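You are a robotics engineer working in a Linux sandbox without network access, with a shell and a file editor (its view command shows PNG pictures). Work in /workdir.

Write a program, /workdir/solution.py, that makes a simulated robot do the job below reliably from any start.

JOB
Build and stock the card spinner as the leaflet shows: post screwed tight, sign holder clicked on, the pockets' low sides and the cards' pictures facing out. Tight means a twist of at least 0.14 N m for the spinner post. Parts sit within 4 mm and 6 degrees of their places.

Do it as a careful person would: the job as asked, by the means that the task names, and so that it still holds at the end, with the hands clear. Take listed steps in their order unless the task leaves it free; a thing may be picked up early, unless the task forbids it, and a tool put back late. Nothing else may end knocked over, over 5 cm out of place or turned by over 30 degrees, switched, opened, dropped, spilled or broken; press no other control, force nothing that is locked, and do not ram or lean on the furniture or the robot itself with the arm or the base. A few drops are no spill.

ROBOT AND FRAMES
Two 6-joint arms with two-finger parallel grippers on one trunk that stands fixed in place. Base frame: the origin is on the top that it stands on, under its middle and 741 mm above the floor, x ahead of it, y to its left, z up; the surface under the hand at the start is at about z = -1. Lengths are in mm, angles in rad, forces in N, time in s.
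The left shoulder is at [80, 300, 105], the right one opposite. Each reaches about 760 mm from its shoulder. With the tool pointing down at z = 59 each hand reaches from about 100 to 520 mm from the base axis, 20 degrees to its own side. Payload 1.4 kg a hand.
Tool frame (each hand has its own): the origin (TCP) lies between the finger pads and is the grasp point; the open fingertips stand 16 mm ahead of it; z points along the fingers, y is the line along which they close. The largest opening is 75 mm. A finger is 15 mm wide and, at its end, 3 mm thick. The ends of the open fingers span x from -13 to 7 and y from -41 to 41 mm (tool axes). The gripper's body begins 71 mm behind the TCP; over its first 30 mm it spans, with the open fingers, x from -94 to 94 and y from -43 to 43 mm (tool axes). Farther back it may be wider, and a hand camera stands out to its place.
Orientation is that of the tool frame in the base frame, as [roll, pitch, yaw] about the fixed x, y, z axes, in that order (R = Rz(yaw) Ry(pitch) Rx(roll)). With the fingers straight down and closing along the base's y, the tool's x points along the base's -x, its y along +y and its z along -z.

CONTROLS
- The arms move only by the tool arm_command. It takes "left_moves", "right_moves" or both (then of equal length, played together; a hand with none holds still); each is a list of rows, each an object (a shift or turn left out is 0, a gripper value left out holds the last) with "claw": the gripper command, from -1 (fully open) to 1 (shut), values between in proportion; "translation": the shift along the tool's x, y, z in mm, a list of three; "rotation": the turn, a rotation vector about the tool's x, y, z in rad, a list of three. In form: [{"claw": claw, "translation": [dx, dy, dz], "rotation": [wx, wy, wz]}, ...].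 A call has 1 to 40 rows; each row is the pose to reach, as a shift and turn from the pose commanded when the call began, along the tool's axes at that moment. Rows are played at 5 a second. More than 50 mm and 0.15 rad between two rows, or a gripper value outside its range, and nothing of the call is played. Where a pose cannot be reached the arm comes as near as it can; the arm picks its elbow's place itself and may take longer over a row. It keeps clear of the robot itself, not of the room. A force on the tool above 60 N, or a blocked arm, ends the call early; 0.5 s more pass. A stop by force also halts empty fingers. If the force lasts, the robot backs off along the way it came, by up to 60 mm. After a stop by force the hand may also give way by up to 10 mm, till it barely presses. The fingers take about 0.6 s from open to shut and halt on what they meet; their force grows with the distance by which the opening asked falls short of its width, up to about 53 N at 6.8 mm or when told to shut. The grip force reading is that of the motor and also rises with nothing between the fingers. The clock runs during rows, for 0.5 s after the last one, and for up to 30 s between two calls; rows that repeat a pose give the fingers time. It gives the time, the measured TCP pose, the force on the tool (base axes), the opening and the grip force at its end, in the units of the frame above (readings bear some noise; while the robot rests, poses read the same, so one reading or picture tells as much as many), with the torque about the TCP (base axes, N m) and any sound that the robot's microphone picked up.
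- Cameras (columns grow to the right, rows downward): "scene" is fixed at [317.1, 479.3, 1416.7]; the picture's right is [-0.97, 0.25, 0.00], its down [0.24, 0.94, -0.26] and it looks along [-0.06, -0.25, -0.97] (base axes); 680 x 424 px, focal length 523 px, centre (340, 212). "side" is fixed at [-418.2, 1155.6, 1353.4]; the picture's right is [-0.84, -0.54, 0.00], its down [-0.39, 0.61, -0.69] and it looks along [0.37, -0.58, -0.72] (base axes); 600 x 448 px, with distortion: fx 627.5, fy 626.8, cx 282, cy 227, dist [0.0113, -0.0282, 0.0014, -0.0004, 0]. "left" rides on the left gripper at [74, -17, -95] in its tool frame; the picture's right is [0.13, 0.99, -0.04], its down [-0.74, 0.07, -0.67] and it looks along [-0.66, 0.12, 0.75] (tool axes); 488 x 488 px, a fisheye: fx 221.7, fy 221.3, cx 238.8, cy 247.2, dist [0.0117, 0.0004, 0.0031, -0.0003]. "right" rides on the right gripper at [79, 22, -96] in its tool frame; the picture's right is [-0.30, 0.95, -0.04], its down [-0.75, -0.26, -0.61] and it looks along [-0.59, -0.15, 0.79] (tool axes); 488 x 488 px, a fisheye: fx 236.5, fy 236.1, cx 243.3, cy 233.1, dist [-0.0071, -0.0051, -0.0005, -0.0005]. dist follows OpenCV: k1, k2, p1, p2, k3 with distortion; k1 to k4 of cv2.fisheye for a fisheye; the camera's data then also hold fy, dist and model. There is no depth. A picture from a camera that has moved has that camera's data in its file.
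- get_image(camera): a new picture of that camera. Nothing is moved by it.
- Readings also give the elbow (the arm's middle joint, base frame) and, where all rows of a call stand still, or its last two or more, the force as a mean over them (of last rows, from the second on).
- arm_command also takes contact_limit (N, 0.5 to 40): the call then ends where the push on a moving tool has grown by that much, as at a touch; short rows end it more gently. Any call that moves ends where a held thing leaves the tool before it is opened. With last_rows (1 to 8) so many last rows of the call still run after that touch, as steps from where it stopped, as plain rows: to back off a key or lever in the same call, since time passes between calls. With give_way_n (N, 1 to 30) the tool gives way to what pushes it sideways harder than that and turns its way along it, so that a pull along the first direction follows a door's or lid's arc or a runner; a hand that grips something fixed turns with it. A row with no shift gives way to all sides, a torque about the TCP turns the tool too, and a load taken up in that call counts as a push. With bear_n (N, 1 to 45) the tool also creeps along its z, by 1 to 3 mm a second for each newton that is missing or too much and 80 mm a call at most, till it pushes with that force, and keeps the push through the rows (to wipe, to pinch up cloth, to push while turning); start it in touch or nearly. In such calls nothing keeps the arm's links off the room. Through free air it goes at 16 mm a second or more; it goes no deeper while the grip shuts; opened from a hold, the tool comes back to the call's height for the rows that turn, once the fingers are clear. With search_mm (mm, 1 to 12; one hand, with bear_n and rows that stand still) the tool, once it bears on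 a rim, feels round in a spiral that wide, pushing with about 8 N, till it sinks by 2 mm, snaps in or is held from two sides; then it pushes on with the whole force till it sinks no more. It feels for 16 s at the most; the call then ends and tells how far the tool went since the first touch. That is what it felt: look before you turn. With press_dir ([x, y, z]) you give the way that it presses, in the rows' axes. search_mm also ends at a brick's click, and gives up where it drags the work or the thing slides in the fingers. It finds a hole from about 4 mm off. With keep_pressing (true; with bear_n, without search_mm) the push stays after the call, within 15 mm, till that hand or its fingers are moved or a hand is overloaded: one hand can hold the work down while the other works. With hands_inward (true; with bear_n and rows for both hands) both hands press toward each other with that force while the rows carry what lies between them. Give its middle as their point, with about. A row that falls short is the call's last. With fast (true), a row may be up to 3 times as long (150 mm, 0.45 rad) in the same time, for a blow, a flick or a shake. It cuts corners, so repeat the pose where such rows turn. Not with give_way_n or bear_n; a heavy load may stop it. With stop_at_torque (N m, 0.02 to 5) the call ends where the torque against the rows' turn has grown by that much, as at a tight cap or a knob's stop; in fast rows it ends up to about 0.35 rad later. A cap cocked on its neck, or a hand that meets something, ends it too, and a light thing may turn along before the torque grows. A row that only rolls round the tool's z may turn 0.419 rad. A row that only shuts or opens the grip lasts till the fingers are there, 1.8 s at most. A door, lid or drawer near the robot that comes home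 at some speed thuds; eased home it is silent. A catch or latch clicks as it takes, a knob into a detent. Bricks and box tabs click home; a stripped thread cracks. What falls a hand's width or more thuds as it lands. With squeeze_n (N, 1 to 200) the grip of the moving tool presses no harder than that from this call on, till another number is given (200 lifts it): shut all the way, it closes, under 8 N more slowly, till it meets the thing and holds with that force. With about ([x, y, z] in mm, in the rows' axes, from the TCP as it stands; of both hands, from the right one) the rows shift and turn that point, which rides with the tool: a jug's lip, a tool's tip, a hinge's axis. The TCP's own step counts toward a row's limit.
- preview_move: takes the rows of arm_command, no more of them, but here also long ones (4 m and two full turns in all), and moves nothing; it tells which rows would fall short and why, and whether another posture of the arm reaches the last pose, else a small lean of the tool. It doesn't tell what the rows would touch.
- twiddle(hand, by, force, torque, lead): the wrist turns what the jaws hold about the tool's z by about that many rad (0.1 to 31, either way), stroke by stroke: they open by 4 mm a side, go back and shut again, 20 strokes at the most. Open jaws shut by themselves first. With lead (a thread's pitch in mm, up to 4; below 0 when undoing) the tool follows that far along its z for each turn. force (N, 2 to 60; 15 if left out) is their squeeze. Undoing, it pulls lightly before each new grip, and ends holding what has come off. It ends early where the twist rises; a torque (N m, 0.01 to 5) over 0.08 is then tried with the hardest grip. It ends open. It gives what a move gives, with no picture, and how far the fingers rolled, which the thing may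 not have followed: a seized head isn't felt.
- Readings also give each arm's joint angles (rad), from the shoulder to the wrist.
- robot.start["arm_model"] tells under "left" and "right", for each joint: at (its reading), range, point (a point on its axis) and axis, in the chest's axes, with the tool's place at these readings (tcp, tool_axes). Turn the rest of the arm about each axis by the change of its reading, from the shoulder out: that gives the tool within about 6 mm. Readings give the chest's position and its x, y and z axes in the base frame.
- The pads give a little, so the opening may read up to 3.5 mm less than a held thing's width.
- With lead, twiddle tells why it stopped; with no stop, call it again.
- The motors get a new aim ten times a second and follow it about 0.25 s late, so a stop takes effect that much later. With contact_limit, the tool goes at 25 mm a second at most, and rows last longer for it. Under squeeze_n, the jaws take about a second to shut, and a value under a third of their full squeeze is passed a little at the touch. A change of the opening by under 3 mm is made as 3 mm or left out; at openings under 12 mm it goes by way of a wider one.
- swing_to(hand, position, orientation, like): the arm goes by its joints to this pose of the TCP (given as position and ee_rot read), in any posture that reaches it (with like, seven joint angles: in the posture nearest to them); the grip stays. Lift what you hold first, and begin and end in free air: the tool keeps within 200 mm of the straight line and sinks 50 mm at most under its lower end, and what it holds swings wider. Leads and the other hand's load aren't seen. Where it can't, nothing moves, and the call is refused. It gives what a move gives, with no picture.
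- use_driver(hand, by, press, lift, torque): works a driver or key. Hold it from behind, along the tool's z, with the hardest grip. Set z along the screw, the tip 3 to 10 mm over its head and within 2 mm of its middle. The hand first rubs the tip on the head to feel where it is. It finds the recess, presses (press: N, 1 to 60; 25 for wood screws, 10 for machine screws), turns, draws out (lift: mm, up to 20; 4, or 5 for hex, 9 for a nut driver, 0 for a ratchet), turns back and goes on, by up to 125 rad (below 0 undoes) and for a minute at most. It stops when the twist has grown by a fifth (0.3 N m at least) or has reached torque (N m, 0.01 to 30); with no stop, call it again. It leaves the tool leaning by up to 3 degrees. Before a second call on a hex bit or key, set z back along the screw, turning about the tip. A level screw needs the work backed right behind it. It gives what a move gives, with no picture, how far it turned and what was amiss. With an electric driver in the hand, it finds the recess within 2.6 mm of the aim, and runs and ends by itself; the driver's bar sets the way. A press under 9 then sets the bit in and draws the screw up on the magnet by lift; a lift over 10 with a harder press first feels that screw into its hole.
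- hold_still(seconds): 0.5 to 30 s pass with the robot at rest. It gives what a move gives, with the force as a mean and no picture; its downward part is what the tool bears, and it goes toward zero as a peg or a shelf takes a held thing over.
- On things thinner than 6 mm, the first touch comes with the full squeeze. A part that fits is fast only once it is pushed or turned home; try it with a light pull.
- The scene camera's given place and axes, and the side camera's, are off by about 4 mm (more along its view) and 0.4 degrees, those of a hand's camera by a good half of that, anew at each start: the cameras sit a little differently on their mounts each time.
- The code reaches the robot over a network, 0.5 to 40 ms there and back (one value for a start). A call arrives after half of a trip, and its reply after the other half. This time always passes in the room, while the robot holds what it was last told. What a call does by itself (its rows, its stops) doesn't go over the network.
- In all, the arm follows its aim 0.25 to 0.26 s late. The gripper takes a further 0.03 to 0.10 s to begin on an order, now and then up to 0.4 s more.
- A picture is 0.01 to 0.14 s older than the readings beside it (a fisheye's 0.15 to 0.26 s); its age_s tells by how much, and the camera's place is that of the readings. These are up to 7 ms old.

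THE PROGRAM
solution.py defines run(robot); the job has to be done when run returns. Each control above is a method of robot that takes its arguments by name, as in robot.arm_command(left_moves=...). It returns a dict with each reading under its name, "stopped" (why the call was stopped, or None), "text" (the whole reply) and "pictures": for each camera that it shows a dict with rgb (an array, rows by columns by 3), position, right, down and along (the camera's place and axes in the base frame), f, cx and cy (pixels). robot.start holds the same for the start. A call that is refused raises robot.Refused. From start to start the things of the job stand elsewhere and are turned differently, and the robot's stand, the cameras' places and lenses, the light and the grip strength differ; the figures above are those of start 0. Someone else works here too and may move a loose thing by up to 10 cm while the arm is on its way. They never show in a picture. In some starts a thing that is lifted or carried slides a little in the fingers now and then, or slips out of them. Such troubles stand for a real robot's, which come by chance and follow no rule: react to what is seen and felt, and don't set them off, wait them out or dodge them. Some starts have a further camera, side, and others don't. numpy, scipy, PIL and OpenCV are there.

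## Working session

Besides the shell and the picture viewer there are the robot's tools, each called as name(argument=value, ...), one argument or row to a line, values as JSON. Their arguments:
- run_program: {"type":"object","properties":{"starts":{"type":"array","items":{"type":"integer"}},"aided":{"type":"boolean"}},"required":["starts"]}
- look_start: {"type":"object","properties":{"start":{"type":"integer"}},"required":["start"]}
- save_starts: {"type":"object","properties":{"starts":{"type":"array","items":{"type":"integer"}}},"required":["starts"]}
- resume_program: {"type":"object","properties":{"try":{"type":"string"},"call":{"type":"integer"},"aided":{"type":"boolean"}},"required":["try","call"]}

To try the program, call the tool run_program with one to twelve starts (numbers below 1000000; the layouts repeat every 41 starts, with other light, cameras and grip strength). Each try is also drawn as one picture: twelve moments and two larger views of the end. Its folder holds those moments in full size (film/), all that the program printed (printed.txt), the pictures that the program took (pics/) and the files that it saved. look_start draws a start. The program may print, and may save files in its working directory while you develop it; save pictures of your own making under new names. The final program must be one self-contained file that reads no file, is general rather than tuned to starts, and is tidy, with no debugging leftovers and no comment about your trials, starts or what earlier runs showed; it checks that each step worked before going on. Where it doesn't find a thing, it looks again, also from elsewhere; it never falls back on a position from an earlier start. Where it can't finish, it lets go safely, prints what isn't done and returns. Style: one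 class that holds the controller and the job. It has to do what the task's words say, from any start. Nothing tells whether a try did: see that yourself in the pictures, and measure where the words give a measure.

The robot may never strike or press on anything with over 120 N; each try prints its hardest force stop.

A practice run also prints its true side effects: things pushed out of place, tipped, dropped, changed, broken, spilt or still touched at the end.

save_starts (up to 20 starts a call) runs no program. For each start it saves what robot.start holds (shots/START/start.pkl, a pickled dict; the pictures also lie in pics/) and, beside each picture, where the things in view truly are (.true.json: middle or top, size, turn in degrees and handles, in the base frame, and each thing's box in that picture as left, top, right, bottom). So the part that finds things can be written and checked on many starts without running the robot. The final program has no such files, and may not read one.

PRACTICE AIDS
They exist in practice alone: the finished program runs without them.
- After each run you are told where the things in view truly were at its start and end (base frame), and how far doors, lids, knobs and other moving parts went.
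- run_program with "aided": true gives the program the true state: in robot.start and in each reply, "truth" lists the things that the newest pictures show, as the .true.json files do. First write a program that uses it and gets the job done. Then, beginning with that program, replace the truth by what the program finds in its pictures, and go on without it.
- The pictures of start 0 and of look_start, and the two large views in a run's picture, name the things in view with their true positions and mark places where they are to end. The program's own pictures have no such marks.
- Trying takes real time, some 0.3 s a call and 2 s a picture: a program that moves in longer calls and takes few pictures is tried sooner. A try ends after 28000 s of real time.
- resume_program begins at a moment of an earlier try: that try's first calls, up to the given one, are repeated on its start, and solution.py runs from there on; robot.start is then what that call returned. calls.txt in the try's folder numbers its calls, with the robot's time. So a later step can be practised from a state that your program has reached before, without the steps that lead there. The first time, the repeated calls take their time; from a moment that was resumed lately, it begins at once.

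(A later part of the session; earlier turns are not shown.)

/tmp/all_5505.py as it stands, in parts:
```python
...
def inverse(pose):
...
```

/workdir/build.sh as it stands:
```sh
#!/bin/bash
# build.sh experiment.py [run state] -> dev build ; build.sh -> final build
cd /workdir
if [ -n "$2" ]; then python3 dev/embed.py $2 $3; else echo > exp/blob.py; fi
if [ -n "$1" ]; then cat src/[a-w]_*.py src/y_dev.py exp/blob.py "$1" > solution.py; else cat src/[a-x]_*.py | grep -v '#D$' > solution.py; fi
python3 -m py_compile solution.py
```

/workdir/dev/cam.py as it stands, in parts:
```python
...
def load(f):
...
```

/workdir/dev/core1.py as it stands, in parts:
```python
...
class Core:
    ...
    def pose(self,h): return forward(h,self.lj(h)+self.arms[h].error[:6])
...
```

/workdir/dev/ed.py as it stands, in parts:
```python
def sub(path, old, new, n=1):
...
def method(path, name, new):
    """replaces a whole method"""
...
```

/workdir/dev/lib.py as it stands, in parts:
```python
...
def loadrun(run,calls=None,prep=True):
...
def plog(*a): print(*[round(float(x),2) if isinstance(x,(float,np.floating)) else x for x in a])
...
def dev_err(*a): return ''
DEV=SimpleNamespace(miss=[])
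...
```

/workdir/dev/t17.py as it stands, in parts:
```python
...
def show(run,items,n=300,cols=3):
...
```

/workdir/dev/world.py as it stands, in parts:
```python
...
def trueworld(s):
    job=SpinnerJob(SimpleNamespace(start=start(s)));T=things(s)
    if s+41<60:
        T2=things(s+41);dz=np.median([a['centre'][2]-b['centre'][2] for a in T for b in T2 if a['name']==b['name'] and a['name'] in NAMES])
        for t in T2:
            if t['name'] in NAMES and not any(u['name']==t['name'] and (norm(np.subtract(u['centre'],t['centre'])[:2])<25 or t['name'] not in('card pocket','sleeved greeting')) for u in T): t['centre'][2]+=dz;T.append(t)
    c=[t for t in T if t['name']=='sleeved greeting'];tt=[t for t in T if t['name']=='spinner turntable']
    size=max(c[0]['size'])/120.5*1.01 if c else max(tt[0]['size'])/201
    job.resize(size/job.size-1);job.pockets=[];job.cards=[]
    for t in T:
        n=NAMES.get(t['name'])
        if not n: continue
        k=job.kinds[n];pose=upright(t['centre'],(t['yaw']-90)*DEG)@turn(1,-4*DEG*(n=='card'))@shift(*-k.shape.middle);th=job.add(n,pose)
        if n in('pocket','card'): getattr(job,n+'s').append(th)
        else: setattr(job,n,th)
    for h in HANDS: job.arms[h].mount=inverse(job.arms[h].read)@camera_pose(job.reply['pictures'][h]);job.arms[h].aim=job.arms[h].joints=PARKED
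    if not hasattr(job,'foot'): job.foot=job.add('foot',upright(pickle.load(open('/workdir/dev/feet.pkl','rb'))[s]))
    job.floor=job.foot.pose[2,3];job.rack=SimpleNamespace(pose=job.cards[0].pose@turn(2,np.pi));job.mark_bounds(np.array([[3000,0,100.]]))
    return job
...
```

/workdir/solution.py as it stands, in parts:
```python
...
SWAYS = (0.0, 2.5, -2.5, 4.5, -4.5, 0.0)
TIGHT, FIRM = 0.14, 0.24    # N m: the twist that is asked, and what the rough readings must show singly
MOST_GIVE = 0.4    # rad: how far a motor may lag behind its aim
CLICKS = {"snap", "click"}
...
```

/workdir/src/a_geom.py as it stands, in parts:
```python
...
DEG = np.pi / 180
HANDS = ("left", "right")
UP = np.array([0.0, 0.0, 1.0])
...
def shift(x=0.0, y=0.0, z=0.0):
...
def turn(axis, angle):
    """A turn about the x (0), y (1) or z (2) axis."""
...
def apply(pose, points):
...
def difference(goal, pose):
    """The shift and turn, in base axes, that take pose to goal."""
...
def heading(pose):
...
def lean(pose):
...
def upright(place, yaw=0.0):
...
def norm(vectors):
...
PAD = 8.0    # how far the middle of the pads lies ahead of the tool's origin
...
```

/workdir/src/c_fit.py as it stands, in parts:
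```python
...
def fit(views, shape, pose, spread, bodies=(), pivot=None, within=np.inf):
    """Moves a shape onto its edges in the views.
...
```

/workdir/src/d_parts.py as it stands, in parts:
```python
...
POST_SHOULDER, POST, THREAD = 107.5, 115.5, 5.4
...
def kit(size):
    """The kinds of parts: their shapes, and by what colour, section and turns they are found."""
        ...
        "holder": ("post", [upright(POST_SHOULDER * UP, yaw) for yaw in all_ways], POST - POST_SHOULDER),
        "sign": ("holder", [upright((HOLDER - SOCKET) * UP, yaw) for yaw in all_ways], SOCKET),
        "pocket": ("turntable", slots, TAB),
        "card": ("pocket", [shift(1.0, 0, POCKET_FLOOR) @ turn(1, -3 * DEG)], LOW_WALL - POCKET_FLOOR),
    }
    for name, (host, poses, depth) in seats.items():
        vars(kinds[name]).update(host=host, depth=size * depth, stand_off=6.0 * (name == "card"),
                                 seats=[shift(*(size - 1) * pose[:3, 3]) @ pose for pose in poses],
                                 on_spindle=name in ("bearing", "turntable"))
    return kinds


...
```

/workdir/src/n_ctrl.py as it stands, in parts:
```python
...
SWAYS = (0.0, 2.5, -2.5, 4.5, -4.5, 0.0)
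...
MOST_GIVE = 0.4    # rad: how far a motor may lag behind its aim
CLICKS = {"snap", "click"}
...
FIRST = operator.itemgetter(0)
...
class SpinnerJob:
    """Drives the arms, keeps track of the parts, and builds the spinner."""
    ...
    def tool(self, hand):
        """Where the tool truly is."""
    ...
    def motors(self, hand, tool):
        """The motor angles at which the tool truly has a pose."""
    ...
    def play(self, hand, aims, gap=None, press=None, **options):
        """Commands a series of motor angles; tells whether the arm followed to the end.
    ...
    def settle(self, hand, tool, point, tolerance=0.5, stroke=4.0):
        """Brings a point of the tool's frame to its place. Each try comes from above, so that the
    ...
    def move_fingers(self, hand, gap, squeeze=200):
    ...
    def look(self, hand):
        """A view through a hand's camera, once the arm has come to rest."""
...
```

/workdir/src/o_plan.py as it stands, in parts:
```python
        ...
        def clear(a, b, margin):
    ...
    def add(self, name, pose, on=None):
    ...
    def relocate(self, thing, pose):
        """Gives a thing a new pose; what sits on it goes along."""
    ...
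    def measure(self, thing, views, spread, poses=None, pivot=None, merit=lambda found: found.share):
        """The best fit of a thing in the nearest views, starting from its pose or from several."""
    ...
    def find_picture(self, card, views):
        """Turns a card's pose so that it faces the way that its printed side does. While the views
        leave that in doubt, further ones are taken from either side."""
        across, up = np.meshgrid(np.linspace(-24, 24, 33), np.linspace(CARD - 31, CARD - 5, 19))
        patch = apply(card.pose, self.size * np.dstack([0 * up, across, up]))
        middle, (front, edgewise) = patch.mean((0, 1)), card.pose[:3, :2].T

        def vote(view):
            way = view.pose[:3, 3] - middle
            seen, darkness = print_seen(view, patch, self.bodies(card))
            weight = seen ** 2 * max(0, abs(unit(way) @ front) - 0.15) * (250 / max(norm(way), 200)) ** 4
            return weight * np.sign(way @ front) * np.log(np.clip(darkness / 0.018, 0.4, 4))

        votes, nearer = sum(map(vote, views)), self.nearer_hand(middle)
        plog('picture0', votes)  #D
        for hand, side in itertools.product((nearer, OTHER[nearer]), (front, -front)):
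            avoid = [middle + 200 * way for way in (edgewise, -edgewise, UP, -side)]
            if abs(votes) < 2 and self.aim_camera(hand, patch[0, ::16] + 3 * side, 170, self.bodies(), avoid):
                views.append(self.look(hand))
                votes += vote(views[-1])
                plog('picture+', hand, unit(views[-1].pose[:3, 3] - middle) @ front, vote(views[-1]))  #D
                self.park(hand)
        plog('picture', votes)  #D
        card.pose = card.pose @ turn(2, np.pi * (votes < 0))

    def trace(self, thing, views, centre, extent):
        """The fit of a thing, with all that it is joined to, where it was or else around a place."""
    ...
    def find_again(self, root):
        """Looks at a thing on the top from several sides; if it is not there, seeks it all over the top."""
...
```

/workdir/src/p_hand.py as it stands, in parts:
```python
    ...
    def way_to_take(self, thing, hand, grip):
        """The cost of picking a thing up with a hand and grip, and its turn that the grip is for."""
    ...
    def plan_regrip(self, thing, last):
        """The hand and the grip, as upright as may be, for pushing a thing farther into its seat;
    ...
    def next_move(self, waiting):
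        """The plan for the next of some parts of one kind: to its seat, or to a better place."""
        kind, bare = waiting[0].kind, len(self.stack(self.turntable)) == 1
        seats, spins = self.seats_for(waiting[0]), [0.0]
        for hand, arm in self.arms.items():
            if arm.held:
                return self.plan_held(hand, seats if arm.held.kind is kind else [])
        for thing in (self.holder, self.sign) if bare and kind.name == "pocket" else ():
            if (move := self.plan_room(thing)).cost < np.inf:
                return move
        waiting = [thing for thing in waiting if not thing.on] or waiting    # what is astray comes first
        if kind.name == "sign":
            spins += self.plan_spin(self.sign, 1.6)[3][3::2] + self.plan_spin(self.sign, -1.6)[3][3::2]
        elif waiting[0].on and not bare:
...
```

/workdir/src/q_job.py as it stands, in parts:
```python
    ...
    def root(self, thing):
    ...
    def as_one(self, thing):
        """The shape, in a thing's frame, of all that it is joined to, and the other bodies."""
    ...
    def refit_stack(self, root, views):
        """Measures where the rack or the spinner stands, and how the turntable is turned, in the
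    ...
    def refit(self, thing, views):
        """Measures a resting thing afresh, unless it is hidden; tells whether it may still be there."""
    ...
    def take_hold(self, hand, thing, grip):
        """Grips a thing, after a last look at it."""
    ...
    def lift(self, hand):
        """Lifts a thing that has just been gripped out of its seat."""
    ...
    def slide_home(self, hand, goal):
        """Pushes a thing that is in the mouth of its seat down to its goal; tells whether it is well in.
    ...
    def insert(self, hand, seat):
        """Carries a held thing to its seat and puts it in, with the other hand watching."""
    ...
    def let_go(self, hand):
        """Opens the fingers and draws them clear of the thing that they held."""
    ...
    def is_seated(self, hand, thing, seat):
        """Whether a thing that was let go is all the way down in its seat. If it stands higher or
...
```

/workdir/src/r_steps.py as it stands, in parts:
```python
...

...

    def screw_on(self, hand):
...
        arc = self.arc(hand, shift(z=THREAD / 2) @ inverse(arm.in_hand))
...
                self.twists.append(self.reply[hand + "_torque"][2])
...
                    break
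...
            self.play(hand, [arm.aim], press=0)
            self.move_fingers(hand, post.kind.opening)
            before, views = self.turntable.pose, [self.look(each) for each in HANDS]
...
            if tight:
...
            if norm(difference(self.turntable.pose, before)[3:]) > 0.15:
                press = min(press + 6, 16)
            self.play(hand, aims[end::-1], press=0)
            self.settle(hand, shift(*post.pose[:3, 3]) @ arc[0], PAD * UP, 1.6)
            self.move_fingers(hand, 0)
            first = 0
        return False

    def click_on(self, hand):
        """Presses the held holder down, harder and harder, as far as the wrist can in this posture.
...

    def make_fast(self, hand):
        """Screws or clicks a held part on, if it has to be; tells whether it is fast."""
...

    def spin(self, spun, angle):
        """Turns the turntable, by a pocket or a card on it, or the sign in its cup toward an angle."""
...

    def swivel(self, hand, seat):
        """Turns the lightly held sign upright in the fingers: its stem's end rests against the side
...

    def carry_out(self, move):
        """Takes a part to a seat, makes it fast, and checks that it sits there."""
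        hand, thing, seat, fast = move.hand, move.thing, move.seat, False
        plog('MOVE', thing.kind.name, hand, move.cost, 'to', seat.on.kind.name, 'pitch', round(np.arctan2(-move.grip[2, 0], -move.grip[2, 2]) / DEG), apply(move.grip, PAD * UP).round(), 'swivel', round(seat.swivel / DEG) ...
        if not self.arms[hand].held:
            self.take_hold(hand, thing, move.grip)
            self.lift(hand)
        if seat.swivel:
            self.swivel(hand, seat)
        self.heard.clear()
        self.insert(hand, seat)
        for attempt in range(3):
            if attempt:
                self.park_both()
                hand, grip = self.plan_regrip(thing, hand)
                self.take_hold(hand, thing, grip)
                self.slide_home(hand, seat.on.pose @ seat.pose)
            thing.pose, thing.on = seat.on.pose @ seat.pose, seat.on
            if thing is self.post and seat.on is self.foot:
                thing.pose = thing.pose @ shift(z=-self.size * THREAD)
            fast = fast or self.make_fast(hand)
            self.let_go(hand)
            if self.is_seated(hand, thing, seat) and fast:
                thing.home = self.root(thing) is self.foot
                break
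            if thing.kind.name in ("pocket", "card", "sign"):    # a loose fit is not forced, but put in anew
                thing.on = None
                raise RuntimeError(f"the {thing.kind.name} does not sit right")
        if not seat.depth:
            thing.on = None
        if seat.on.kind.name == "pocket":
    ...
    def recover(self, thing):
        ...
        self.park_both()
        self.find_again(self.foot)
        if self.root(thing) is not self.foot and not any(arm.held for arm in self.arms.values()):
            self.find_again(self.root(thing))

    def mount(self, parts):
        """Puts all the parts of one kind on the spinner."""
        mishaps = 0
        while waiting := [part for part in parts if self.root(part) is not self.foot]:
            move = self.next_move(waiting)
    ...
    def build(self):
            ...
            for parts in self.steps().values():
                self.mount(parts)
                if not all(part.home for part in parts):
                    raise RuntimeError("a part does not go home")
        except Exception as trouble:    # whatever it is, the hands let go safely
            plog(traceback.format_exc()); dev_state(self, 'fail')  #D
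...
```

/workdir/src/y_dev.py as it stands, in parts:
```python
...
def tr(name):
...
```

```bash
cd /workdir && python3 - <<'EOF'
import sys
sys.path.insert(0,'/workdir/dev')
from ed import *
sub('n_ctrl.py', '''TIGHT, FIRM = 0.14, 0.24    # N m: the twist that is asked, and what the rough readings must show singly
''', '''TIGHT, TWIST_NOISE = 0.14, 0.033    # N m
''')
method('r_steps.py', 'screw_on', '''    def twist_exceeds(self, torque, sureness=4.0):
        """Whether the mean of some of the latest twists is over a torque, by a multiple of its noise.
        The first turns go freely, and show the joints' friction."""
        excess = np.array(self.twists[:-25:-1]) - np.median(self.twists[:50]) - torque
        return any((excess.cumsum() > sureness * TWIST_NOISE * np.sqrt(np.arange(len(excess)) + 1))[1:])

    def screw_on(self, hand):
        """Turns the held post on its stud, stroke by stroke, till it is down and tight; tells whether it is.
        Once it binds the strokes are short, for the foot may turn along; then it is pressed down harder."""
        arm, post, press = self.arms[hand], self.post, 4.0
        arc = self.arc(hand, shift(z=THREAD / 2) @ inverse(arm.in_hand))
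        if len(arc) < 7:
            raise RuntimeError("the hand has no room to turn the post")
        first = min(np.argmin([norm(difference(grip, self.tool(hand))[3:]) for grip in arc]), len(arc) - 4)
        for left in range(480 // len(arc), -1, -1):
            aims, binding = [self.motors(hand, shift(*post.pose[:3, 3] + arm.bias) @ grip) for grip in arc], 0
            for end in range(first + 3, len(arc), 3):
                self.play(hand, aims[end - 2:end + 1], press=press)
                self.twists.append(self.reply[hand + "_torque"][2])
                tight, binding = self.twist_exceeds(TIGHT, min(left, 4)), binding + self.twist_exceeds(TIGHT / 2)
                if tight or binding > 3:
                    break
            plog('TWIST', press, np.array(self.twists[-((end - first) // 3):]) - np.median(self.twists[:50]))  #D
            self.play(hand, [arm.aim], press=0)
            self.move_fingers(hand, post.kind.opening)
            before, views = self.turntable.pose, [self.look(each) for each in HANDS]
            if not self.refit_stack(self.foot, views):
                raise RuntimeError("the foot has slid away")
            height = self.measure(post, views, [0.5, 0.5, 3, 0, 0, 0, 0], [post.pose, shift(z=THREAD) @ post.pose]).pose[2, 3]
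            plog('STANDING', height - post.pose[2, 3], tr('post'), tr('foot'))  #D
            if tight:
                return height - post.pose[2, 3] < 0.6 * THREAD
            if norm(difference(self.turntable.pose, before)[3:]) > 0.15:
                press = min(press + 6, 16)
            self.play(hand, aims[end::-1], press=0)
            self.settle(hand, shift(*post.pose[:3, 3]) @ arc[0], PAD * UP, 1.6)
            self.move_fingers(hand, 0)
            first = 0
        return False
''')
EOF
cat > dev/t66.py <<'EOF'
import glob,re
for f in sorted(glob.glob('/workdir/runs/0[345]*/trace.txt')):
    H=[float(l.split()[1]) for l in open(f) if l.startswith('STANDING')][:17]
    if len(H)>5: print(f.split('/')[3][-3:],H[0],H[-1],end=' | ')
EOF
python3 dev/t66.py
```

```text
131 4.26 0.44 | 165 5.14 0.2 | 168 4.29 0.39 | 175 3.65 0.44 | 180 5.02 0.69 | 186 4.88 0.5 | 192 4.95 0.44 | 200 5.15 0.69 | 191 2.04 -1.37 | 206 5.28 0.8 | 210 7.68 2.67 | 232 3.2 -0.37 | 235 3.24 -0.12 | 238 4.06 0.13 | 239 4.35 1.02 | 241 5.8 1.17 | 210 5.23 0.74 | 232 3.12 -0.2 | 241 5.41 0.87 | 245 3.83 1.49 | 248 5.51 1.1 | 262 4.93 0.9 | 274 5.28 0.87 | 245 3.09 1.31 | 273 4.25 0.6 | 287 5.69 1.11 | 288 4.84 0.27 | 303 5.36 1.43 | 307 5.62 0.9 | 317 3.38 0.4 | 326 4.96 0.87 | 287 5.78 0.76 | 331 3.59 2.04 | 334 5.31 1.14 | 335 5.14 1.08 | 337 5.33 -0.06 | 338 6.32 0.79 | 340 3.91 1.14 | 341 3.19 0.47 | 342 3.52 0.56 | 343 4.94 7.29 | 
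```

```bash
cd /workdir && python3 - <<'EOF'
import sys
sys.path.insert(0,'/workdir/dev')
from ed import *
sub('r_steps.py', '''            before, views = self.turntable.pose, [self.look(each) for each in HANDS]
            if not self.refit_stack(self.foot, views):
                raise RuntimeError("the foot has slid away")
            height = self.measure(post, views, [0.5, 0.5, 3, 0, 0, 0, 0], [post.pose, shift(z=THREAD) @ post.pose]).pose[2, 3]
            plog('STANDING', height - post.pose[2, 3], tr('post'), tr('foot'))  #D
            if tight:
                return height - post.pose[2, 3] < 0.6 * THREAD
''', '''            before = self.turntable.pose
            if not self.refit_stack(self.foot, [self.look(each) for each in HANDS]):
                raise RuntimeError("the foot has slid away")
            plog('STANDING', tr('post'), tr('foot'))  #D
            if tight:
                return True
''')
sub('r_steps.py', 'stroke by stroke, till it is down and tight; tells whether it is.', 'stroke by stroke, till it is tight; tells whether it is.')
method('r_steps.py', 'carry_out', '''    def carry_out(self, move):
        """Takes a part to a seat, or farther into the one that it is in, makes it fast, and checks that
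        it sits there."""
        hand, thing, seat = move.hand, move.thing, move.seat
        plog('MOVE', thing.kind.name, hand, move.cost, 'to', seat.on.kind.name, 'pitch', round(np.arctan2(-move.grip[2, 0], -move.grip[2, 2]) / DEG), apply(move.grip, PAD * UP).round(), 'swivel', round(seat.swivel / DEG), 'call', DEV.calls, 't', self.reply['time_s'])  #D
        if self.root(thing) is self.foot:
            self.take_hold(hand, thing, move.grip)
            self.slide_home(hand, seat.on.pose @ seat.pose)
        else:
            if not self.arms[hand].held:
                self.take_hold(hand, thing, move.grip)
                self.lift(hand)
            if seat.swivel:
                self.swivel(hand, seat)
            self.heard.clear()
            self.insert(hand, seat)
        thing.pose, thing.on, thing.move = seat.on.pose @ seat.pose, seat.on if seat.depth else None, move
        if thing is self.post and seat.on is self.foot:
            thing.pose = thing.pose @ shift(z=-self.size * THREAD)
            fast = self.screw_on(hand)
        else:
            fast = seat.on is not self.post or self.click_on(hand)
        self.let_go(hand)
        if not (self.is_seated(hand, thing, seat) and fast):
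            thing.on = None if thing.kind.loose else thing.on
            raise RuntimeError(f"the {thing.kind.name} is not home yet")
        thing.home = self.root(thing) is self.foot
        if seat.on.kind.name == "pocket":
            thing.kind = self.kinds["stocked card"]
''')
import re
s=open('src/r_steps.py').read()
a=s.index('    def make_fast'); b=s.index('    def spin(')
open('src/r_steps.py','w').write(s[:a]+s[b:])
sub('r_steps.py', '''        self.find_again(self.foot)
        if self.root(thing) is not self.foot and not''', '''        self.find_again(self.foot)
        if thing.kind.loose and self.root(thing) is self.foot:    # a loose fit is not forced, but put in anew
            thing.on = None
        if self.root(thing) is not self.foot and not''')
sub('r_steps.py', '''[part for part in parts if self.root(part) is not self.foot]:''', '''[part for part in parts if not part.home]:''')
sub('r_steps.py', '''                self.mount(parts)
                if not all(part.home for part in parts):
                    raise RuntimeError("a part does not go home")
''', '''                self.mount(parts)
''')
sub('d_parts.py', '''on_spindle=name in ("bearing", "turntable"))''', '''on_spindle=name in ("bearing", "turntable"), loose=name in ("pocket", "card", "sign"))''')
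method('p_hand.py', 'plan_regrip', '''    def plan_regrip(self, thing):
        """The way to take hold of a part in its seat again, by a grip as upright as may be if it is to be
        pushed; failing others, by the last one."""
        seat, ways = thing.move.seat, [(99.0, thing.move.hand, thing.move.grip)]
        for hand, grip in itertools.product(HANDS, thing.kind.grips):
            cost, angle = self.way_to_take(thing, hand, grip)
            ways.append((cost + 6 * norm(grip[:2, 2]) * (thing is not self.post), hand, turn(2, angle) @ grip))
        cost, hand, grip = min(ways, key=FIRST)
        return SimpleNamespace(cost=cost, thing=thing, hand=hand, spin=0.0, seat=seat, grip=grip)
''')
sub('p_hand.py', '''        for thing in (self.holder, self.sign) if bare and''', '''        if self.root(waiting[0]) is self.foot:
            return self.plan_regrip(waiting[0])
        for thing in (self.holder, self.sign) if bare and''')
EOF
grep -h "^PRESS" runs/04[39]*/trace.txt runs/050*/trace.txt | cut -c1-60 | tr '\n' ';'; dev/tt 050_start341 "fit [0-9]* sign" 120 | head -3
cd dev; cat > t67.py <<'EOF'
from lib import *
rng=np.random.default_rng(0);import collections;S=collections.defaultdict(list)
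for run in sys.argv[1:]:
    run=os.path.basename(run.rstrip('/'))
    X=pickle.load(open(f'/workdir/runs/{run}/log.pkl','rb'))['extra'];seen=set()
    for i,x in enumerate(X):
        if len(x['calls'])==1 and x['spread'][:3]==[1.2,1.2,0.5] and x['name'] not in seen and x['name']!='card':
            seen.add(x['name'])
            c=x['calls'][0];v=loadrun(run,calls=(c,c))['by'][c];K=kit(x['size']);B=[(K[n].shape,p) for n,p in x['others']];sh=K[x['name']].shape
            for r in (0,5,9):
                a=rng.uniform(0,7);off=shift(r*np.cos(a),r*np.sin(a));st=off@x['pivot'];p0=off@x['start']
                f0=fit([v],sh,p0,x['spread'],B,st)
                f1=max([fit([v],sh,shift(dx,dy)@p0,x['spread'],B,st) for dx in range(-8,9,4) for dy in range(-8,9,4)],key=lambda f:f.share*f.count**0.3)
                e=lambda f: norm(difference(f.pose,x['pose'])[:2])
                S[x['name'],r].append('%.2f/%.0f>%.2f/%.0f'%(f0.share,e(f0),f1.share,e(f1))+('(%d,%d)'%(f0.count,f1.count) if e(f1)>1.5 else '') if max(e(f0),e(f1))>1.5 else '.')
for k,v in S.items(): print(k,*v)
EOF
export OMP_NUM_THREADS=1 OPENBLAS_NUM_THREADS=1; python3 t67.py ../runs/049* > /tmp/a.txt & python3 t67.py ../runs/050* > /tmp/b.txt; wait; cat /tmp/a.txt /tmp/b.txt | sed 's/0\././g'
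```

```text
PRESS 24.0 [ -2.44  -4.54 -12.08] {'snap'};PRESS 18.0 [-0.98  1.28 -2.84] {'snap'};PRESS 33 [-3.1  -2.16 -5.4 ] {'snap'};PRESS 30 [-2.57 -2.81 -6.46] {'snap'};PRESS 33.0 [ -5.52  -2.17 -10.01] set();PRESS 45 [ -3.02  -2.41 -11.19] {'snap'};PRESS 33.0 [ -5.9   -3.53 -11.78] set();PRESS 45 [ -5.09  -2.29 -14.37] {'snap'};PRESS 21.0 [ -4.23  -5.17 -12.  ] set();PRESS 36 [ -1.38  -5.26 -13.17] {'snap'};PRESS 30 [-3.03 -2.19 -5.91] {'snap'};PRESS 39.0 [ -4.7    3.61 -10.65] {'snap'};PRESS 15.0 [-1.16 -0.13 -2.45] {'snap'};PRESS 12.0 [-1.25 -1.38 -2.37] {'snap'};PRESS 21.0 [-2.51  1.67 -5.79] {'snap'};PRESS 15.0 [-2.09  0.92 -1.97] {'snap'};PRESS 33.0 [-2.48  3.47 -9.96] {'snap'};PRESS 33.0 [-5.19 -0.34 -8.78] set();PRESS 39 [-3.62 -1.02 -8.95] {'snap'};PRESS 39 [-2.45  4.8  -7.2 ] {'snap'};PRESS 21.0 [-2.59 -2.14 -7.21] {'snap'};PRESS 15.0 [-1.7  -0.81 -2.26] {'snap'};PRESS 27.0 [ -5.25   3.26 -12.53] set();PRESS 42 [ -2.81  -4.38 -12.5 ] {'snap'};PRESS 15 [-0.76 -1.23 -0.46] {'snap'};PRESS 42.0 [-0.56  6.9  -9.18] {'snap'};PRESS 21.0 [-3.52 -1.8  -5.04] {'snap'};fit 11 sign 14 share 0.51 889 d 0.4 0.2 0. 0. 0. 0. err -3.1 2.2 -3.8 yaw -0 tilt 0.0/0
fit 171 sign 1147 share 0.26 102 d -3.4 0.2 -0.2 0. -0. 0.2 err 1.4 4.3 -4. yaw 2 tilt 0.0/0
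fit 172 sign 1158 1160 share 0.47 151 d -1.9 0.3 -0.2 -0.2 -0.6 0. err -4.3 2.8 -2.5 yaw 1 tilt 0.7/0
('bearing', 0) . . . . . . . .
('bearing', 5) . . . .38/3>.60/1 . .40/4>.64/1 . .38/2>.58/0
('bearing', 9) .22/6>.61/0 .20/10>.59/2(137,135) . .19/11>.60/1 .13/12>.57/0 .18/11>.63/0 .21/5>.55/1 .18/8>.58/0
('turntable', 0) . . . . . . . .
('turntable', 5) .20/5>.69/0 . . . . . . .
('turntable', 9) .19/10>.69/0 .16/10>.64/0 .16/9>.68/0 .17/11>.64/0 .17/11>.60/0 .18/10>.69/0 .17/10>.72/0 .15/10>.62/0
('post', 0) . . . . . . . .
('post', 5) .40/6>.71/1 .57/2>.69/1 . .52/4>.64/1 . . . .
('post', 9) .16/11>.71/1 .18/9>.70/1 .44/8>.62/0 .24/9>.62/0 .33/8>.69/0 .19/10>.64/0 .45/8>.72/0 .23/7>.65/0
('pocket', 0) . . . . . . .52/0>.56/3(163,167)
('pocket', 5) . .51/6>.63/1 .60/4>.65/0 . .21/6>.67/0 . .56/2>.58/2(162,162)
('pocket', 9) .25/8>.51/0 .52/9>.63/0 .26/11>.65/0 .26/6>.57/0 .21/7>.65/0 .22/10>.64/0 .29/8>.57/1
('holder', 0) . . .00/0>.00/11(0,0) . . . .
('holder', 5) . .24/6>.50/1 .00/5>.00/9(0,0) .52/2>.59/1 .51/2>.59/0 . .
('holder', 9) .11/9>.59/0 .12/8>.50/0 .00/9>.00/5(0,0) .37/5>.60/1 .30/8>.58/0 .14/7>.53/0 .17/8>.57/1
('sign', 0) . .38/0>.40/2(106,106) . . .38/0>.41/3(99,100) .33/0>.35/4(79,78) .
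('sign', 5) .37/2>.43/0 . .55/4>.64/0 . .37/5>.42/4(101,100) .28/3>.35/5(82,77) .39/5>.52/0
('sign', 9) .10/7>.43/1 .25/8>.41/2(105,106) .27/9>.63/1 .23/9>.40/3(51,69) .15/11>.41/3(104,100) .27/7>.33/6(59,77) .17/7>.54/1
('bearing', 0) . . . . . . . . . .
('bearing', 5) . .26/4>.56/0 . . .42/3>.66/1 . .40/3>.58/1 . . .
('bearing', 9) . .14/10>.56/0 .20/6>.59/0 .24/6>.61/0 .22/11>.67/1 .13/11>.48/0 .17/10>.59/1 .16/6>.62/0 .24/7>.62/1 .12/9>.53/0
('turntable', 0) . . . . . . . . . .
('turntable', 5) . . . . . . . . . .
('turntable', 9) . .18/10>.70/0 . .15/11>.69/0 .24/5>.72/0 .15/11>.63/0 .14/10>.76/0 .18/10>.69/0 .18/11>.73/0 .16/10>.75/0
('post', 0) . . . . . . . . . .
('post', 5) .25/8>.63/0 .33/5>.62/0 .46/6>.73/0 . .29/5>.63/1 .57/4>.74/0 . .17/5>.76/0 . .
('post', 9) .20/11>.63/0 .18/9>.61/0 .14/8>.73/0 .31/9>.67/0 .32/10>.57/0 .16/8>.74/0 .18/9>.68/0 .15/9>.76/0 .40/7>.74/0 .17/10>.66/0
('pocket', 0) . . .57/0>.62/3(195,167) . . . . .
('pocket', 5) . . . . .31/4>.57/1 .49/2>.58/0 .42/4>.53/0 .
('pocket', 9) .21/7>.60/0 .30/4>.68/0 .24/8>.57/0 .40/10>.56/0 .19/8>.56/1 .27/7>.58/0 .37/5>.53/0 .19/5>.47/0
('holder', 0) . . . .65/0>.69/2(76,76) . . .16/0>.50/7(72,72) .
('holder', 5) .52/2>.58/0 .15/4>.55/1 . .68/1>.69/2(76,76) .17/7>.48/0 . .42/6>.49/7(72,72) .
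('holder', 9) .12/10>.59/0 .22/9>.53/1 .29/8>.65/1 .29/10>.68/0 .19/10>.48/0 .15/7>.56/1 .20/8>.49/7(74,72) .12/8>.61/1
('sign', 0) . . . . .42/0>.45/6(106,108) . .26/0>.35/6(102,102) .34/0>.37/2(104,103)
('sign', 5) .25/7>.45/1 .30/5>.40/1 .53/2>.54/0 . .33/4>.44/0 .31/5>.47/0 .28/4>.38/6(102,100) .32/4>.37/3(102,103)
('sign', 9) .22/7>.46/1 .25/10>.41/0 .29/4>.54/1 .41/8>.45/1 .17/14>.46/6(108,108) .30/7>.47/0 .20/7>.33/7(102,96) .18/12>.38/2(104,103)
```

```bash
cd /workdir && python3 - <<'EOF'
import sys
sys.path.insert(0,'/workdir/dev')
from ed import *
method('q_job.py', 'refit', '''    def refit(self, thing, views):
        """Measures a resting thing afresh, unless it is hidden; tells whether it may still be there.
        The farther it seems to have shifted, the more clearly it has to show."""
        if self.root(thing) is self.foot:
            return self.refit_stack(self.foot, views)
        flat, leaning = len(thing.kind.yaws) > 1 or lean(thing.pose) > 1, thing.kind.name == "card"
        stand = upright(thing.pose[:3, 3], heading(thing.pose))
        poses = [thing.pose] + [stand @ turn(1, angle * DEG) for angle in range(-6, 7, 3) if leaning]
        poses = [shift(x, y) @ pose for pose in poses for x, y in itertools.product((0, -4, 4, -8, 8), repeat=2)]

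        def shifted(each):
            return norm(difference(each.pose, thing.pose)[:2])

        spread = [1.2, 1.2, 0.5, 0, 0.03 * leaning, 0.015 * flat, 0]
        if self.measure(thing, views, spread, pivot=stand).count < 30:
            return True
        found = self.measure(thing, views, spread, poses, stand,
                             lambda each: each.share * each.count ** 0.3 * (1 - 0.02 * shifted(each)))
        plog('REFIT', thing.kind.name, found.share, found.count, shifted(found))  #D
        there = found.share > 0.22 + 0.025 * shifted(found)
        self.relocate(thing, found.pose if there else thing.pose)
        return there
''')
EOF
cat > dev/t68.py <<'EOF'
import glob,re
import numpy as np
S=[]
for f in sorted(glob.glob('/workdir/runs/04[139]*/trace.txt')+glob.glob('/workdir/runs/05*/trace.txt')):
    mv=''
    for l in open(f):
        if l.startswith('MOVE'): mv=' '.join(l.split()[1:2]+l.split()[4:6])
        m=re.match(r'stack \[.*?\] \[.*?\] (\S+) (\d+) moved \[(.*?)\]',l)
        if m:
            S.append(float(m[1]));d=np.array(m[3].split(),float)
            if S[-1]<0.43 or np.hypot(*d[:2])>3.6: print(f.split('/')[3],mv,l.strip()[:130])
print(len(S),np.percentile(S,[1,5,50]))
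EOF
python3 dev/t68.py
```

```text
041_start210 turntable to foot stack [193, 195] [0.26 0.3 ] 0.3 150 moved [-0.1  1.2  0.1  0. ] err [-2.1 -0.1 -2.4] tilt 0.0/0
041_start210 turntable to foot stack [215, 217] [0.24 0.37] 0.37 276 moved [-0.7 -0.8 -0.1 -0. ] err [-4.5 -4.6  0.3] tilt 0.0/0
041_start210 turntable to foot stack [226, 228] [0.6  0.43] 0.43 229 moved [ 3.4 -1.3  0.1  0. ] err [-3.8 -2.7 -1.4] tilt 0.0/0
041_start210 turntable to foot stack [237, 239] [0.67 0.42] 0.42 228 moved [-0.2 -0.6  0.1  0. ] err [-3.7 -2.4 -1.5] tilt 0.0/0
041_start210 pocket to turntable stack [807, 809] [0.54 0.56] 0.56 773 moved [-1.2  4.3 -0.8 -0.1] err [-4.3  1.6 -3.3] yaw -1 tilt 0.0/0
041_start210 pocket to turntable stack [812, 814] [0.53 0.57] 0.57 777 moved [-1.1  3.6 -0.7 -0. ] err [-4.6  1.8 -3.1] yaw -1 tilt 0.0/0
041_start232 post to foot stack [341, 343] [0.63 0.78] 0.78 566 moved [ 0.3 -3.8 -0.  -5.2] err [-2.9 -4.  -3.4] yaw -1 tilt 0.0/0
041_start232 post to foot stack [462, 464] [0.67 0.81] 0.81 578 moved [ -7.8  -4.4  -0.  -10.4] err [-2.  -4.3 -3.3] yaw -1 tilt 0.0/0
041_start232 post to foot stack [478, 480] [0.69 0.56] 0.69 471 moved [ -4.8  -8.3  -0.1 -29.4] err [-0.8 -2.5 -3.4] yaw -0 tilt 0.0/0
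041_start232 post to foot stack [489, 491] [0.69 0.83] 0.83 539 moved [ -3.1  -1.9   0.1 -31.4] err [-3.  -4.4 -3.3] yaw 0 tilt 0.0/0
041_start235 post to foot stack [424, 426] [0.65 0.8 ] 0.8 581 moved [-7.  -5.7  0.   7.3] err [-0.5 -0.1 -3.6] yaw -0 tilt 0.0/0
041_start235 post to foot stack [443, 445] [0.67 0.79] 0.79 573 moved [-7.4 -5.9 -0.1 -0.1] err [-0.9  0.  -3.7] yaw -0 tilt 0.0/0
041_start235 pocket to turntable stack [570, 572] [0.56 0.6 ] 0.6 609 moved [-2.3 -3.5 -0.5  1. ] err [-3.1 -2.9 -2.1] yaw 1 tilt 0.0/0
041_start238 post to foot stack [476, 478] [0.75 0.78] 0.78 560 moved [-2.5 -7.7 -0.2 31.8] err [-2.   1.3 -1.3] yaw -0 tilt 0.0/0
041_start238 post to foot stack [488, 490] [0.68 0.81] 0.81 529 moved [ 2.8 -4.6 -0.1 29.8] err [-2.2  0.7 -1.3] yaw -0 tilt 0.0/0
041_start238 card to pocket stack [1012, 1014] [0.5 0.5] 0.5 824 moved [ 2.5 -2.7 -1.8  0.3] err [-0.2 -0.5 -1. ] yaw 0 tilt 0.0/0
041_start238 card to pocket stack [1059, 1061] [0.55 0.56] 0.56 552 moved [ 0.8 -5.  -0.7 -0.1] err [-1.  -2.7  1. ] yaw -1 tilt 0.0/0
043_start210 bearing to foot stack [175, 177] [0.48 0.51] 0.51 374 moved [-4.  -2.2  0.6  0. ] err [-8.2 -4.3 -0.8] tilt 0.0/0
043_start210 sign to holder stack [1168, 1170] [0.49 0.59] 0.59 304 moved [ 0.6  3.8 -0.4  0. ] err [-4.3  1.7 -1. ] yaw -1 tilt 0.0/0
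043_start232 post to foot stack [356, 358] [0.62 0.79] 0.79 569 moved [ 0.9 -4.8 -0.1 -7.3] err [-2.3 -4.7 -4.4] yaw 0 tilt 0.0/0
043_start232 post to foot stack [455, 457] [0.43 0.23] 0.43 471 moved [ -6.9  -5.9   0.4 -25.4] err [-1.2 -2.4 -3.9] yaw -24 tilt 0.0/0
043_start232 post to foot stack [471, 473] [0.64 0.78] 0.78 561 moved [ -4.8  -5.7  -0.2 -22.3] err [-2.  -4.  -4.1] yaw -0 tilt 0.0/0
043_start232 card to pocket stack [1003] [0.42] 0.42 581 moved [-1.  -0.9 -0.3 -0.5] err [-1.5 -2.9 -1.5] yaw 1 tilt 0.0/0
043_start241 post to foot stack [494, 496] [0.74 0.79] 0.79 570 moved [  3.1  -3.7  -0.1 -23.2] err [-3.3 -1.1 -0.3] yaw -0 tilt 0.0/0
043_start248 card to pocket stack [1021, 1023] [0.46 0.47] 0.47 535 moved [-3.4  2.9 -0.6  0.1] err [-5.3  5.1 -1.6] yaw 0 tilt 0.0/0
043_start262 post to foot stack [445, 447] [0.65 0.8 ] 0.8 592 moved [ -3.8  -7.3  -0.1 -26.3] err [-5.   0.1 -5.7] yaw 0 tilt 0.0/0
043_start262 post to foot stack [456, 458] [0.62 0.8 ] 0.8 548 moved [ -4.6  -0.5  -0.  -33.2] err [-5.6  0.5 -5.7] yaw 1 tilt 0.0/0
043_start262 sign to holder stack [1128, 1130] [0.38 0.33] 0.33 226 moved [ 0.9 -0.8 -0.  -4.8] err [-10.7   8.2  -2.8] yaw -4 tilt 0.0/0
043_start262 sign to holder stack [1134, 1136] [0.37 0.46] 0.46 233 moved [ 2.8 -9.8 -0.4 -0.5] err [-5.5  0.2 -3. ] yaw -4 tilt 0.0/0
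043_start274 post to foot stack [468, 470] [0.65 0.7 ] 0.7 548 moved [ -2.4  -3.6  -0.  -12. ] err [-2.5 -4.7 -3.5] yaw -1 tilt 0.0/0
049_start245 post to foot stack [479, 481] [0.72 0.69] 0.72 512 moved [ -5.9  -4.1   0.7 -13.5] err [-4.   1.7 -0.8] yaw 0 tilt 0.0/0
049_start273 post to foot stack [443, 445] [0.7  0.77] 0.77 591 moved [ -0.7  -6.3  -0.1 -20.6] err [-2.1 -3.7 -3.9] yaw -0 tilt 0.0/0
049_start273 post to foot stack [461, 463] [0.43 0.28] 0.43 516 moved [ -4.9 -10.6   0.4 -23.8] err [-1.  -2.3 -3.5] yaw -29 tilt 0.0/0
049_start273 post to foot stack [476, 478] [0.7  0.76] 0.76 548 moved [ -3.6   3.8  -0.1 -20.8] err [-1.6 -4.5 -3.7] yaw -0 tilt 0.0/0
049_start288 card to pocket stack [1104, 1106] [0.46 0.55] 0.55 564 moved [-5.5  2.2 -0.3 -0.1] err [-5.4 -0.9 -1.2] yaw -1 tilt 0.0/0
049_start288 card to pocket stack [1122, 1124] [0.41 0.57] 0.57 642 moved [-4.  -0.2 -0.4 -0.7] err [-4.1 -1.8 -2.2] yaw -1 tilt 0.0/0
049_start303 sign to holder stack [1147, 1149] [0.56 0.61] 0.61 477 moved [-7.1  2.5  0.5  0.1] err [-11.4   3.6  -4.6] yaw 1 tilt 0.0/0
049_start303 sign to holder stack [1158, 1160] [0.59 0.62] 0.62 476 moved [-6.1  2.8  0.4 -0.1] err [-11.3   3.2  -4.2] yaw 1 tilt 0.0/0
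049_start307 card to pocket stack [798, 800] [0.65 0.58] 0.58 827 moved [-1.2  4.5 -0.6 -0.3] err [-4.8  5.9 -2.3] yaw -0 tilt 0.0/0
049_start307 card to pocket stack [807, 809] [0.6  0.54] 0.54 722 moved [-3.1  4.  -0.4 -0.1] err [-4.5  5.4 -2.5] yaw -0 tilt 0.0/0
049_start307 card to pocket stack [923, 925] [0.57 0.58] 0.58 820 moved [-3.2  4.5 -0.9  0.2] err [-4.2  5.9 -2.3] yaw 0 tilt 0.0/0
049_start307 card to pocket stack [934, 936] [0.6  0.57] 0.57 820 moved [-1.5  3.3 -0.8 -0.1] err [-4.   5.6 -2.6] yaw 0 tilt 0.0/0
049_start307 card to pocket stack [1001, 1003] [0.48 0.6 ] 0.6 578 moved [-3.5  4.2 -0.3  0.5] err [-4.4  4.4 -1.2] yaw 1 tilt 0.0/0
049_start307 holder to post stack [1054, 1056] [0.51 0.63] 0.63 318 moved [ 3.4 -3.  -0.1  0.1] err [-3.1  0.4 -0.3] yaw 0 tilt 0.0/0
049_start307 holder to post stack [1060, 1062] [0.52 0.62] 0.62 318 moved [ 3.3 -3.  -0.1  0. ] err [-3.1  0.3 -0.1] yaw 0 tilt 0.0/0
049_start307 holder to post stack [1082, 1084] [0.48 0.66] 0.66 347 moved [ 3.6 -2.6 -0.1 -0. ] err [-3.1  0.5 -0.4] yaw 0 tilt 0.0/0
049_start326 post to foot stack [482, 484] [0.67 0.74] 0.74 570 moved [ -1.3  -4.7   0.  -10.9] err [-1.9  0.7 -2.4] yaw 0 tilt 0.0/0
049_start326 card to pocket stack [908, 910] [0.55 0.46] 0.46 766 moved [-0.6 -3.8 -0.   0.3] err [-2.   0.4 -1.3] yaw 0 tilt 0.0/0
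049_start326 card to pocket stack [1006, 1008] [0.38 0.45] 0.45 801 moved [-4.7 -2.4 -0.6  1.6] err [-6.8 -0.4 -3. ] yaw 0 tilt 0.0/0
050_start331 post to foot stack [419, 421] [0.18 0.29] 0.29 577 moved [ 7.8  3.   0.1 24.6] err [-1.3 15.4 -4.2] yaw 13 tilt 0.0/0
050_start331 post to foot stack [427, 429] [0.17 0.3 ] 0.29 585 moved [ 7.7  3.2 -0.1 -6.5] err [-1.5 15.6 -4.4] yaw -18 tilt 0.0/0
050_start334 post to foot stack [457, 459] [0.71 0.8 ] 0.8 601 moved [ 1.8 -4.8 -0.1 -7.2] err [-3.3  1.8 -1.1] yaw 0 tilt 0.0/0
050_start334 post to foot stack [472, 474] [0.73 0.79] 0.79 535 moved [ -1.7  -5.4  -0.1 -25.7] err [-3.   2.5 -1.2] yaw -0 tilt 0.0/0
050_start337 post to foot stack [279, 281] [0.78 0.76] 0.76 501 moved [ 0.5 -3.7 -0.1  0.1] err [-2.1 -4.5 -3.2] yaw 0 tilt 0.0/0
050_start337 post to foot stack [298, 300] [0.63 0.68] 0.68 588 moved [ 0.5 -4.2 -0.3 -0.1] err [-2.  -4.5 -3.1] yaw 0 tilt 0.0/0
050_start337 post to foot stack [516, 518] [0.65 0.72] 0.72 567 moved [  0.4  -5.7  -0.1 -13.7] err [-2.2 -4.1 -2.9] yaw 0 tilt 0.0/0
050_start337 post to foot stack [527, 529] [0.65 0.71] 0.71 527 moved [  4.9  -1.6  -0.2 -29. ] err [-2.4 -3.8 -3.1] yaw 0 tilt 0.0/0
050_start337 card to pocket stack [1035, 1037] [0.47 0.53] 0.53 788 moved [-3.8  2.3 -0.5 -0.7] err [-6.6  0.7 -2.6] yaw -1 tilt 0.0/0
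050_start337 card to pocket stack [1046, 1048] [0.45 0.58] 0.58 689 moved [-5.   2.4 -0.4 -0.2] err [-6.2  0.1 -3.3] yaw -1 tilt 0.0/0
050_start337 card to pocket stack [1063, 1065] [0.47 0.56] 0.56 808 moved [-3.6  0.7  0.1 -1.5] err [-6.2  0.1 -3.7] yaw -0 tilt 0.0/0
050_start337 card to pocket stack [1117, 1119] [0.48 0.49] 0.49 582 moved [-3.9  4.8 -0.7  0.1] err [-7.1  2.2 -0.3] yaw -0 tilt 0.0/0
050_start337 holder to post stack [1178, 1180] [0.52 0.5 ] 0.5 531 moved [ 1.5 -4.2 -0.3 -0. ] err [-4.7 -4.5 -0.8] yaw 0 tilt 0.0/0
050_start337 holder to post stack [1186, 1188] [0.54 0.5 ] 0.5 530 moved [ 1.2 -4.7 -0.3  0. ] err [-4.7 -4.6 -0.6] yaw 1 tilt 0.0/0
050_start337 holder to post stack [1208, 1210] [0.5  0.52] 0.52 557 moved [ 1.3 -4.  -0.3 -0. ] err [-4.6 -4.3 -1.2] yaw 1 tilt 0.0/0
050_start337 sign to holder stack [1250, 1252] [0.52 0.47] 0.47 768 moved [ 5.8 -2.5  0.6  0.2] err [ 1.1 -3.3  0.5] yaw 1 tilt 0.0/0
050_start338 post to foot stack [486, 488] [0.78 0.65] 0.77 549 moved [  2.8  -6.5   0.  -33.6] err [-3.3  0.7 -1.3] yaw -0 tilt 0.0/0
050_start340 post to foot stack [405, 407] [0.64 0.75] 0.75 586 moved [-6.2 -4.4 -0.1 23.6] err [-3.4  0.1 -4.1] yaw -0 tilt 0.0/0
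050_start341 card to pocket stack [840, 842] [0.5  0.57] 0.57 837 moved [-3.3  1.8  0.7  0.7] err [-5.3  3.6 -3.5] yaw 0 tilt 0.0/0
050_start343 post to foot stack [480, 482] [0.72 0.7 ] 0.72 610 moved [ -5.2   4.7   0.  -14.1] err [-4.3 -1.4 -0.9] yaw 0 tilt 0.0/0
050_start343 post to foot stack [499, 501] [0.2  0.19] 0.2 589 moved [ 2.3 -2.7  0.1  1.3] err [ 14.1 -17.1  -0.9] yaw -34 tilt 0.0/0
050_start343 post to foot stack [523, 525] [0.18 0.09] 0.18 600 moved [ 1.4 -3.7  0.1 21.7] err [-31.8  37.9  -0.8] yaw -33 tilt 0.0/0
050_start343 post to foot stack [542, 544] [0.16 0.09] 0.16 618 moved [-2.5  0.7  0.1 14.6] err [-35.7  42.3  -0.9] yaw 32 tilt 0.0/0
050_start343 post to foot stack [560, 562] [0.17 0.09] 0.17 619 moved [-2.6 -0.4  0.  14.4] err [-35.9  41.2  -0.9] yaw 32 tilt 0.0/0
050_start343 post to foot stack [571, 573] [0.07 0.18] 0.18 612 moved [-0.4 -1.4  0.  16.7] err [-33.7  40.1  -0.9] yaw 34 tilt 0.0/0
2214 [0.44   0.4865 0.62  ]
```

```bash
cd /workdir && python3 - <<'EOF'
import sys
sys.path.insert(0,'/workdir/dev')
from ed import *
method('q_job.py', 'refit_stack', '''    def refit_stack(self, root, views):
        """Measures where the rack or the spinner stands, and how the turntable is turned, in the
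        view that shows it best. Tells whether it is still about where it was."""
        turning = self.turntable.on is root
        base = self.turntable if turning else root
        (shape, bodies), spread = self.as_one(base), [2, 2, 0.3, 0, 0, 0.01 + 0.04 * turning, 0]
        turns = [turn(2, angle * DEG) for angle in (range(-32, 33, 8) if turning else [0])]
        shifts = [shift(x, y) for x, y in itertools.product(range(-16, 17, 8), repeat=2)]

        def likelihood(each):
            return 1 - norm(difference(each.pose, base.pose) * [0.01, 0.01, 0, 0, 0, 0.2])

        found = base
        for trials in (turns, shifts, turns):
            found = max([fit([view], shape, found.pose @ trial, spread, bodies) for view in views for trial in trials],
                        key=lambda each: each.share * max(each.count - 70, 0) ** 0.3 * likelihood(each))
            plog('stack', [v.call for v in views], [], found.share, found.count, 'moved', (difference(found.pose, base.pose) * [1, 1, 1, 57, 57, 57])[[0, 1, 2, 5]].round(1), dev_err(base.kind, found.pose))  #D
            if trials is turns and found.share * likelihood(found) > 0.44:
                break
        if found.count > 80 and found.share * likelihood(found) > 0.29:
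            self.relocate(root, shift(*difference(found.pose, base.pose)[:3]) @ root.pose)
            self.relocate(base, found.pose)
            return True
        return False
''')
EOF
./build.sh exp/e13.py 050_start343 turntable1; cat exp/e13.py; grep -h "^picture+" runs/050*/trace.txt | tr '\n' ';' | sed 's/picture+//g';  for d in runs/050*/; do echo $(grep "^picture " $d/trace.txt | cut -c9-); done
```

```text
050_start343 call 236
def experiment(job):
    restore(job); job.build()
 right -0.03 -0.0; right -0.7 -1.86; left 0.81 -1.43; left 0.3 -0.24; left -0.75 -2.03; right 0.01 0.0; right -0.73 -1.97; right 0.45 0.03; right -0.78 -2.15; right 0.19 -0.05; right -0.88 -2.47; right 0.08 0.0; right -0.68 -1.81; right 0.62 0.45; right -0.74 -1.99; right 0.26 0.06; right -0.74 -2.0; right 0.45 -0.19; right -0.67 -1.75; right 0.62 -0.59; right -0.79 -1.35; right 0.37 -0.49; right -0.77 -2.11; right 0.73 -0.64; right -0.66 -1.74;-3.15 -6.87 -6.22 -4.33 -2.03
-5.44 -5.29 -3.85 -4.51 -3.47
-2.9 -4.49 -5.05 -3.5 -2.76
-2.43 -5.07 -6.27 -2.92 -3.46
-2.49 -3.68 -3.65 -5.12 -3.75
-2.9 -3.72 -4.56 -4.03 -2.14
-2.31 -2.4 -4.65 -2.76 -2.31
-2.89 -2.12 -3.23 -4.13 -5.38
-2.46 -3.02 -3.72 -3.37 -5.8
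-2.2 -3.1 -2.2 -3.29 -2.22
```

```bash
cd /workdir && cat > exp/e30.py <<'EOF'
def experiment(job):
    restore(job); f = job.refit_stack; n = [0]
    def g(root, views):
        if sys._getframe(1).f_code.co_name == 'screw_on':
            n[0] += 1
            if n[0] == 3: return False
        return f(root, views)
    SpinnerJob.refit_stack = lambda self, root, views: (n.__setitem__(0, n[0] + (sys._getframe(1).f_code.co_name == 'screw_on')), False if n[0] == 3 and sys._getframe(1).f_code.co_name == 'screw_on' else f(root, views))[1]
    job.mount([job.post]); print(job.post.home)
EOF
./build.sh exp/e30.py 050_start343 turntable1; grep -l "^PRESS.*set()" runs/050*/trace.txt
```

```text
050_start343 call 236
runs/050_start287/trace.txt
runs/050_start338/trace.txt
```

resume_program(
  try="050_start343",
  call=236,
  aided=true,
)

```text
start 343: the program ran to its end; ended at 810 s after 285 calls; force stops 0; side effects: none; picture: runs/051_start343/film.png
truly, at the start (base frame, mm): thrust bearing middle [179.0, -160.0, 3.0], turned -127.0 degrees; spinner turntable middle [234.0, -23.0, 16.0], turned -108.0 degrees; oval sign middle [344.0, -132.0, 27.0], turned 91.0 degrees; card pocket middle [83.0, -510.0, 29.0], turned 77.0 degrees; sleeved greeting middle [57.0, -608.0, 59.0], turned -103.0 degrees; card pocket middle [124.0, -519.0, 29.0], turned 77.0 degrees; sleeved greeting middle [98.0, -617.0, 59.0], turned -103.0 degrees; card pocket middle [164.0, -529.0, 29.0], turned 77.0 degrees; sleeved greeting middle [139.0, -627.0, 59.0], turned -103.0 degrees; card pocket middle [205.0, -538.0, 29.0], turned 77.0 degrees; sleeved greeting middle [179.0, -636.0, 59.0], turned -103.0 degrees; card pocket middle [245.0, -548.0, 29.0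], turned -102.0 degrees; sleeved greeting middle [220.0, -646.0, 59.0], turned -103.0 degrees; spinner post middle [278.0, -146.0, 51.0], turned -120.0 degrees; sign holder middle [246.0, -158.0, 12.0], turned 77.0 degrees; yellow t-shirt middle [318.0, 246.0, 19.0], its own corners (two of the hem, then the upper outer ends) [[348.0, 288.0, -8.0], [328.0, 226.0, -9.0], [319.0, 158.0, -9.0], [296.0, 318.0, -9.0]], the middle of its top edge [291.0, 196.0, 12.0], 20% lying open
truly, at the end (base frame, mm): thrust bearing middle [237.0, -384.0, 14.0], turned -171.0 degrees; spinner turntable middle [236.0, -384.0, 35.0], turned 144.0 degrees; oval sign middle [344.0, -132.0, 27.0], turned 91.0 degrees; card pocket middle [83.0, -510.0, 29.0], turned 77.0 degrees; sleeved greeting middle [57.0, -608.0, 59.0], turned -103.0 degrees; card pocket middle [124.0, -519.0, 29.0], turned 77.0 degrees; sleeved greeting middle [98.0, -617.0, 59.0], turned -103.0 degrees; card pocket middle [164.0, -529.0, 29.0], turned 77.0 degrees; sleeved greeting middle [139.0, -627.0, 59.0], turned -103.0 degrees; card pocket middle [205.0, -538.0, 29.0], turned 77.0 degrees; sleeved greeting middle [179.0, -636.0, 59.0], turned -103.0 degrees; card pocket middle [245.0, -548.0, 29.0], turned -102.0 degrees; sleeved greeting middle [220.0, -646.0, 59.0], turned -103.0 degrees; spinner post middle [236.0, -384.0, 108.0], turned -95.0 degrees; sign holder middle [246.0, -158.0, 12.0], turned 77.0 degrees; yellow t-shirt middle [318.0, 246.0, 19.0], its own corners (two of the hem, then the upper outer ends) [[348.0, 288.0, -8.0], [328.0, 226.0, -9.0], [319.0, 158.0, -9.0], [296.0, 318.0, -9.0]], the middle of its top edge [291.0, 196.0, 12.0], 20% lying open
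Looking again: the foot has slid away.
True
```

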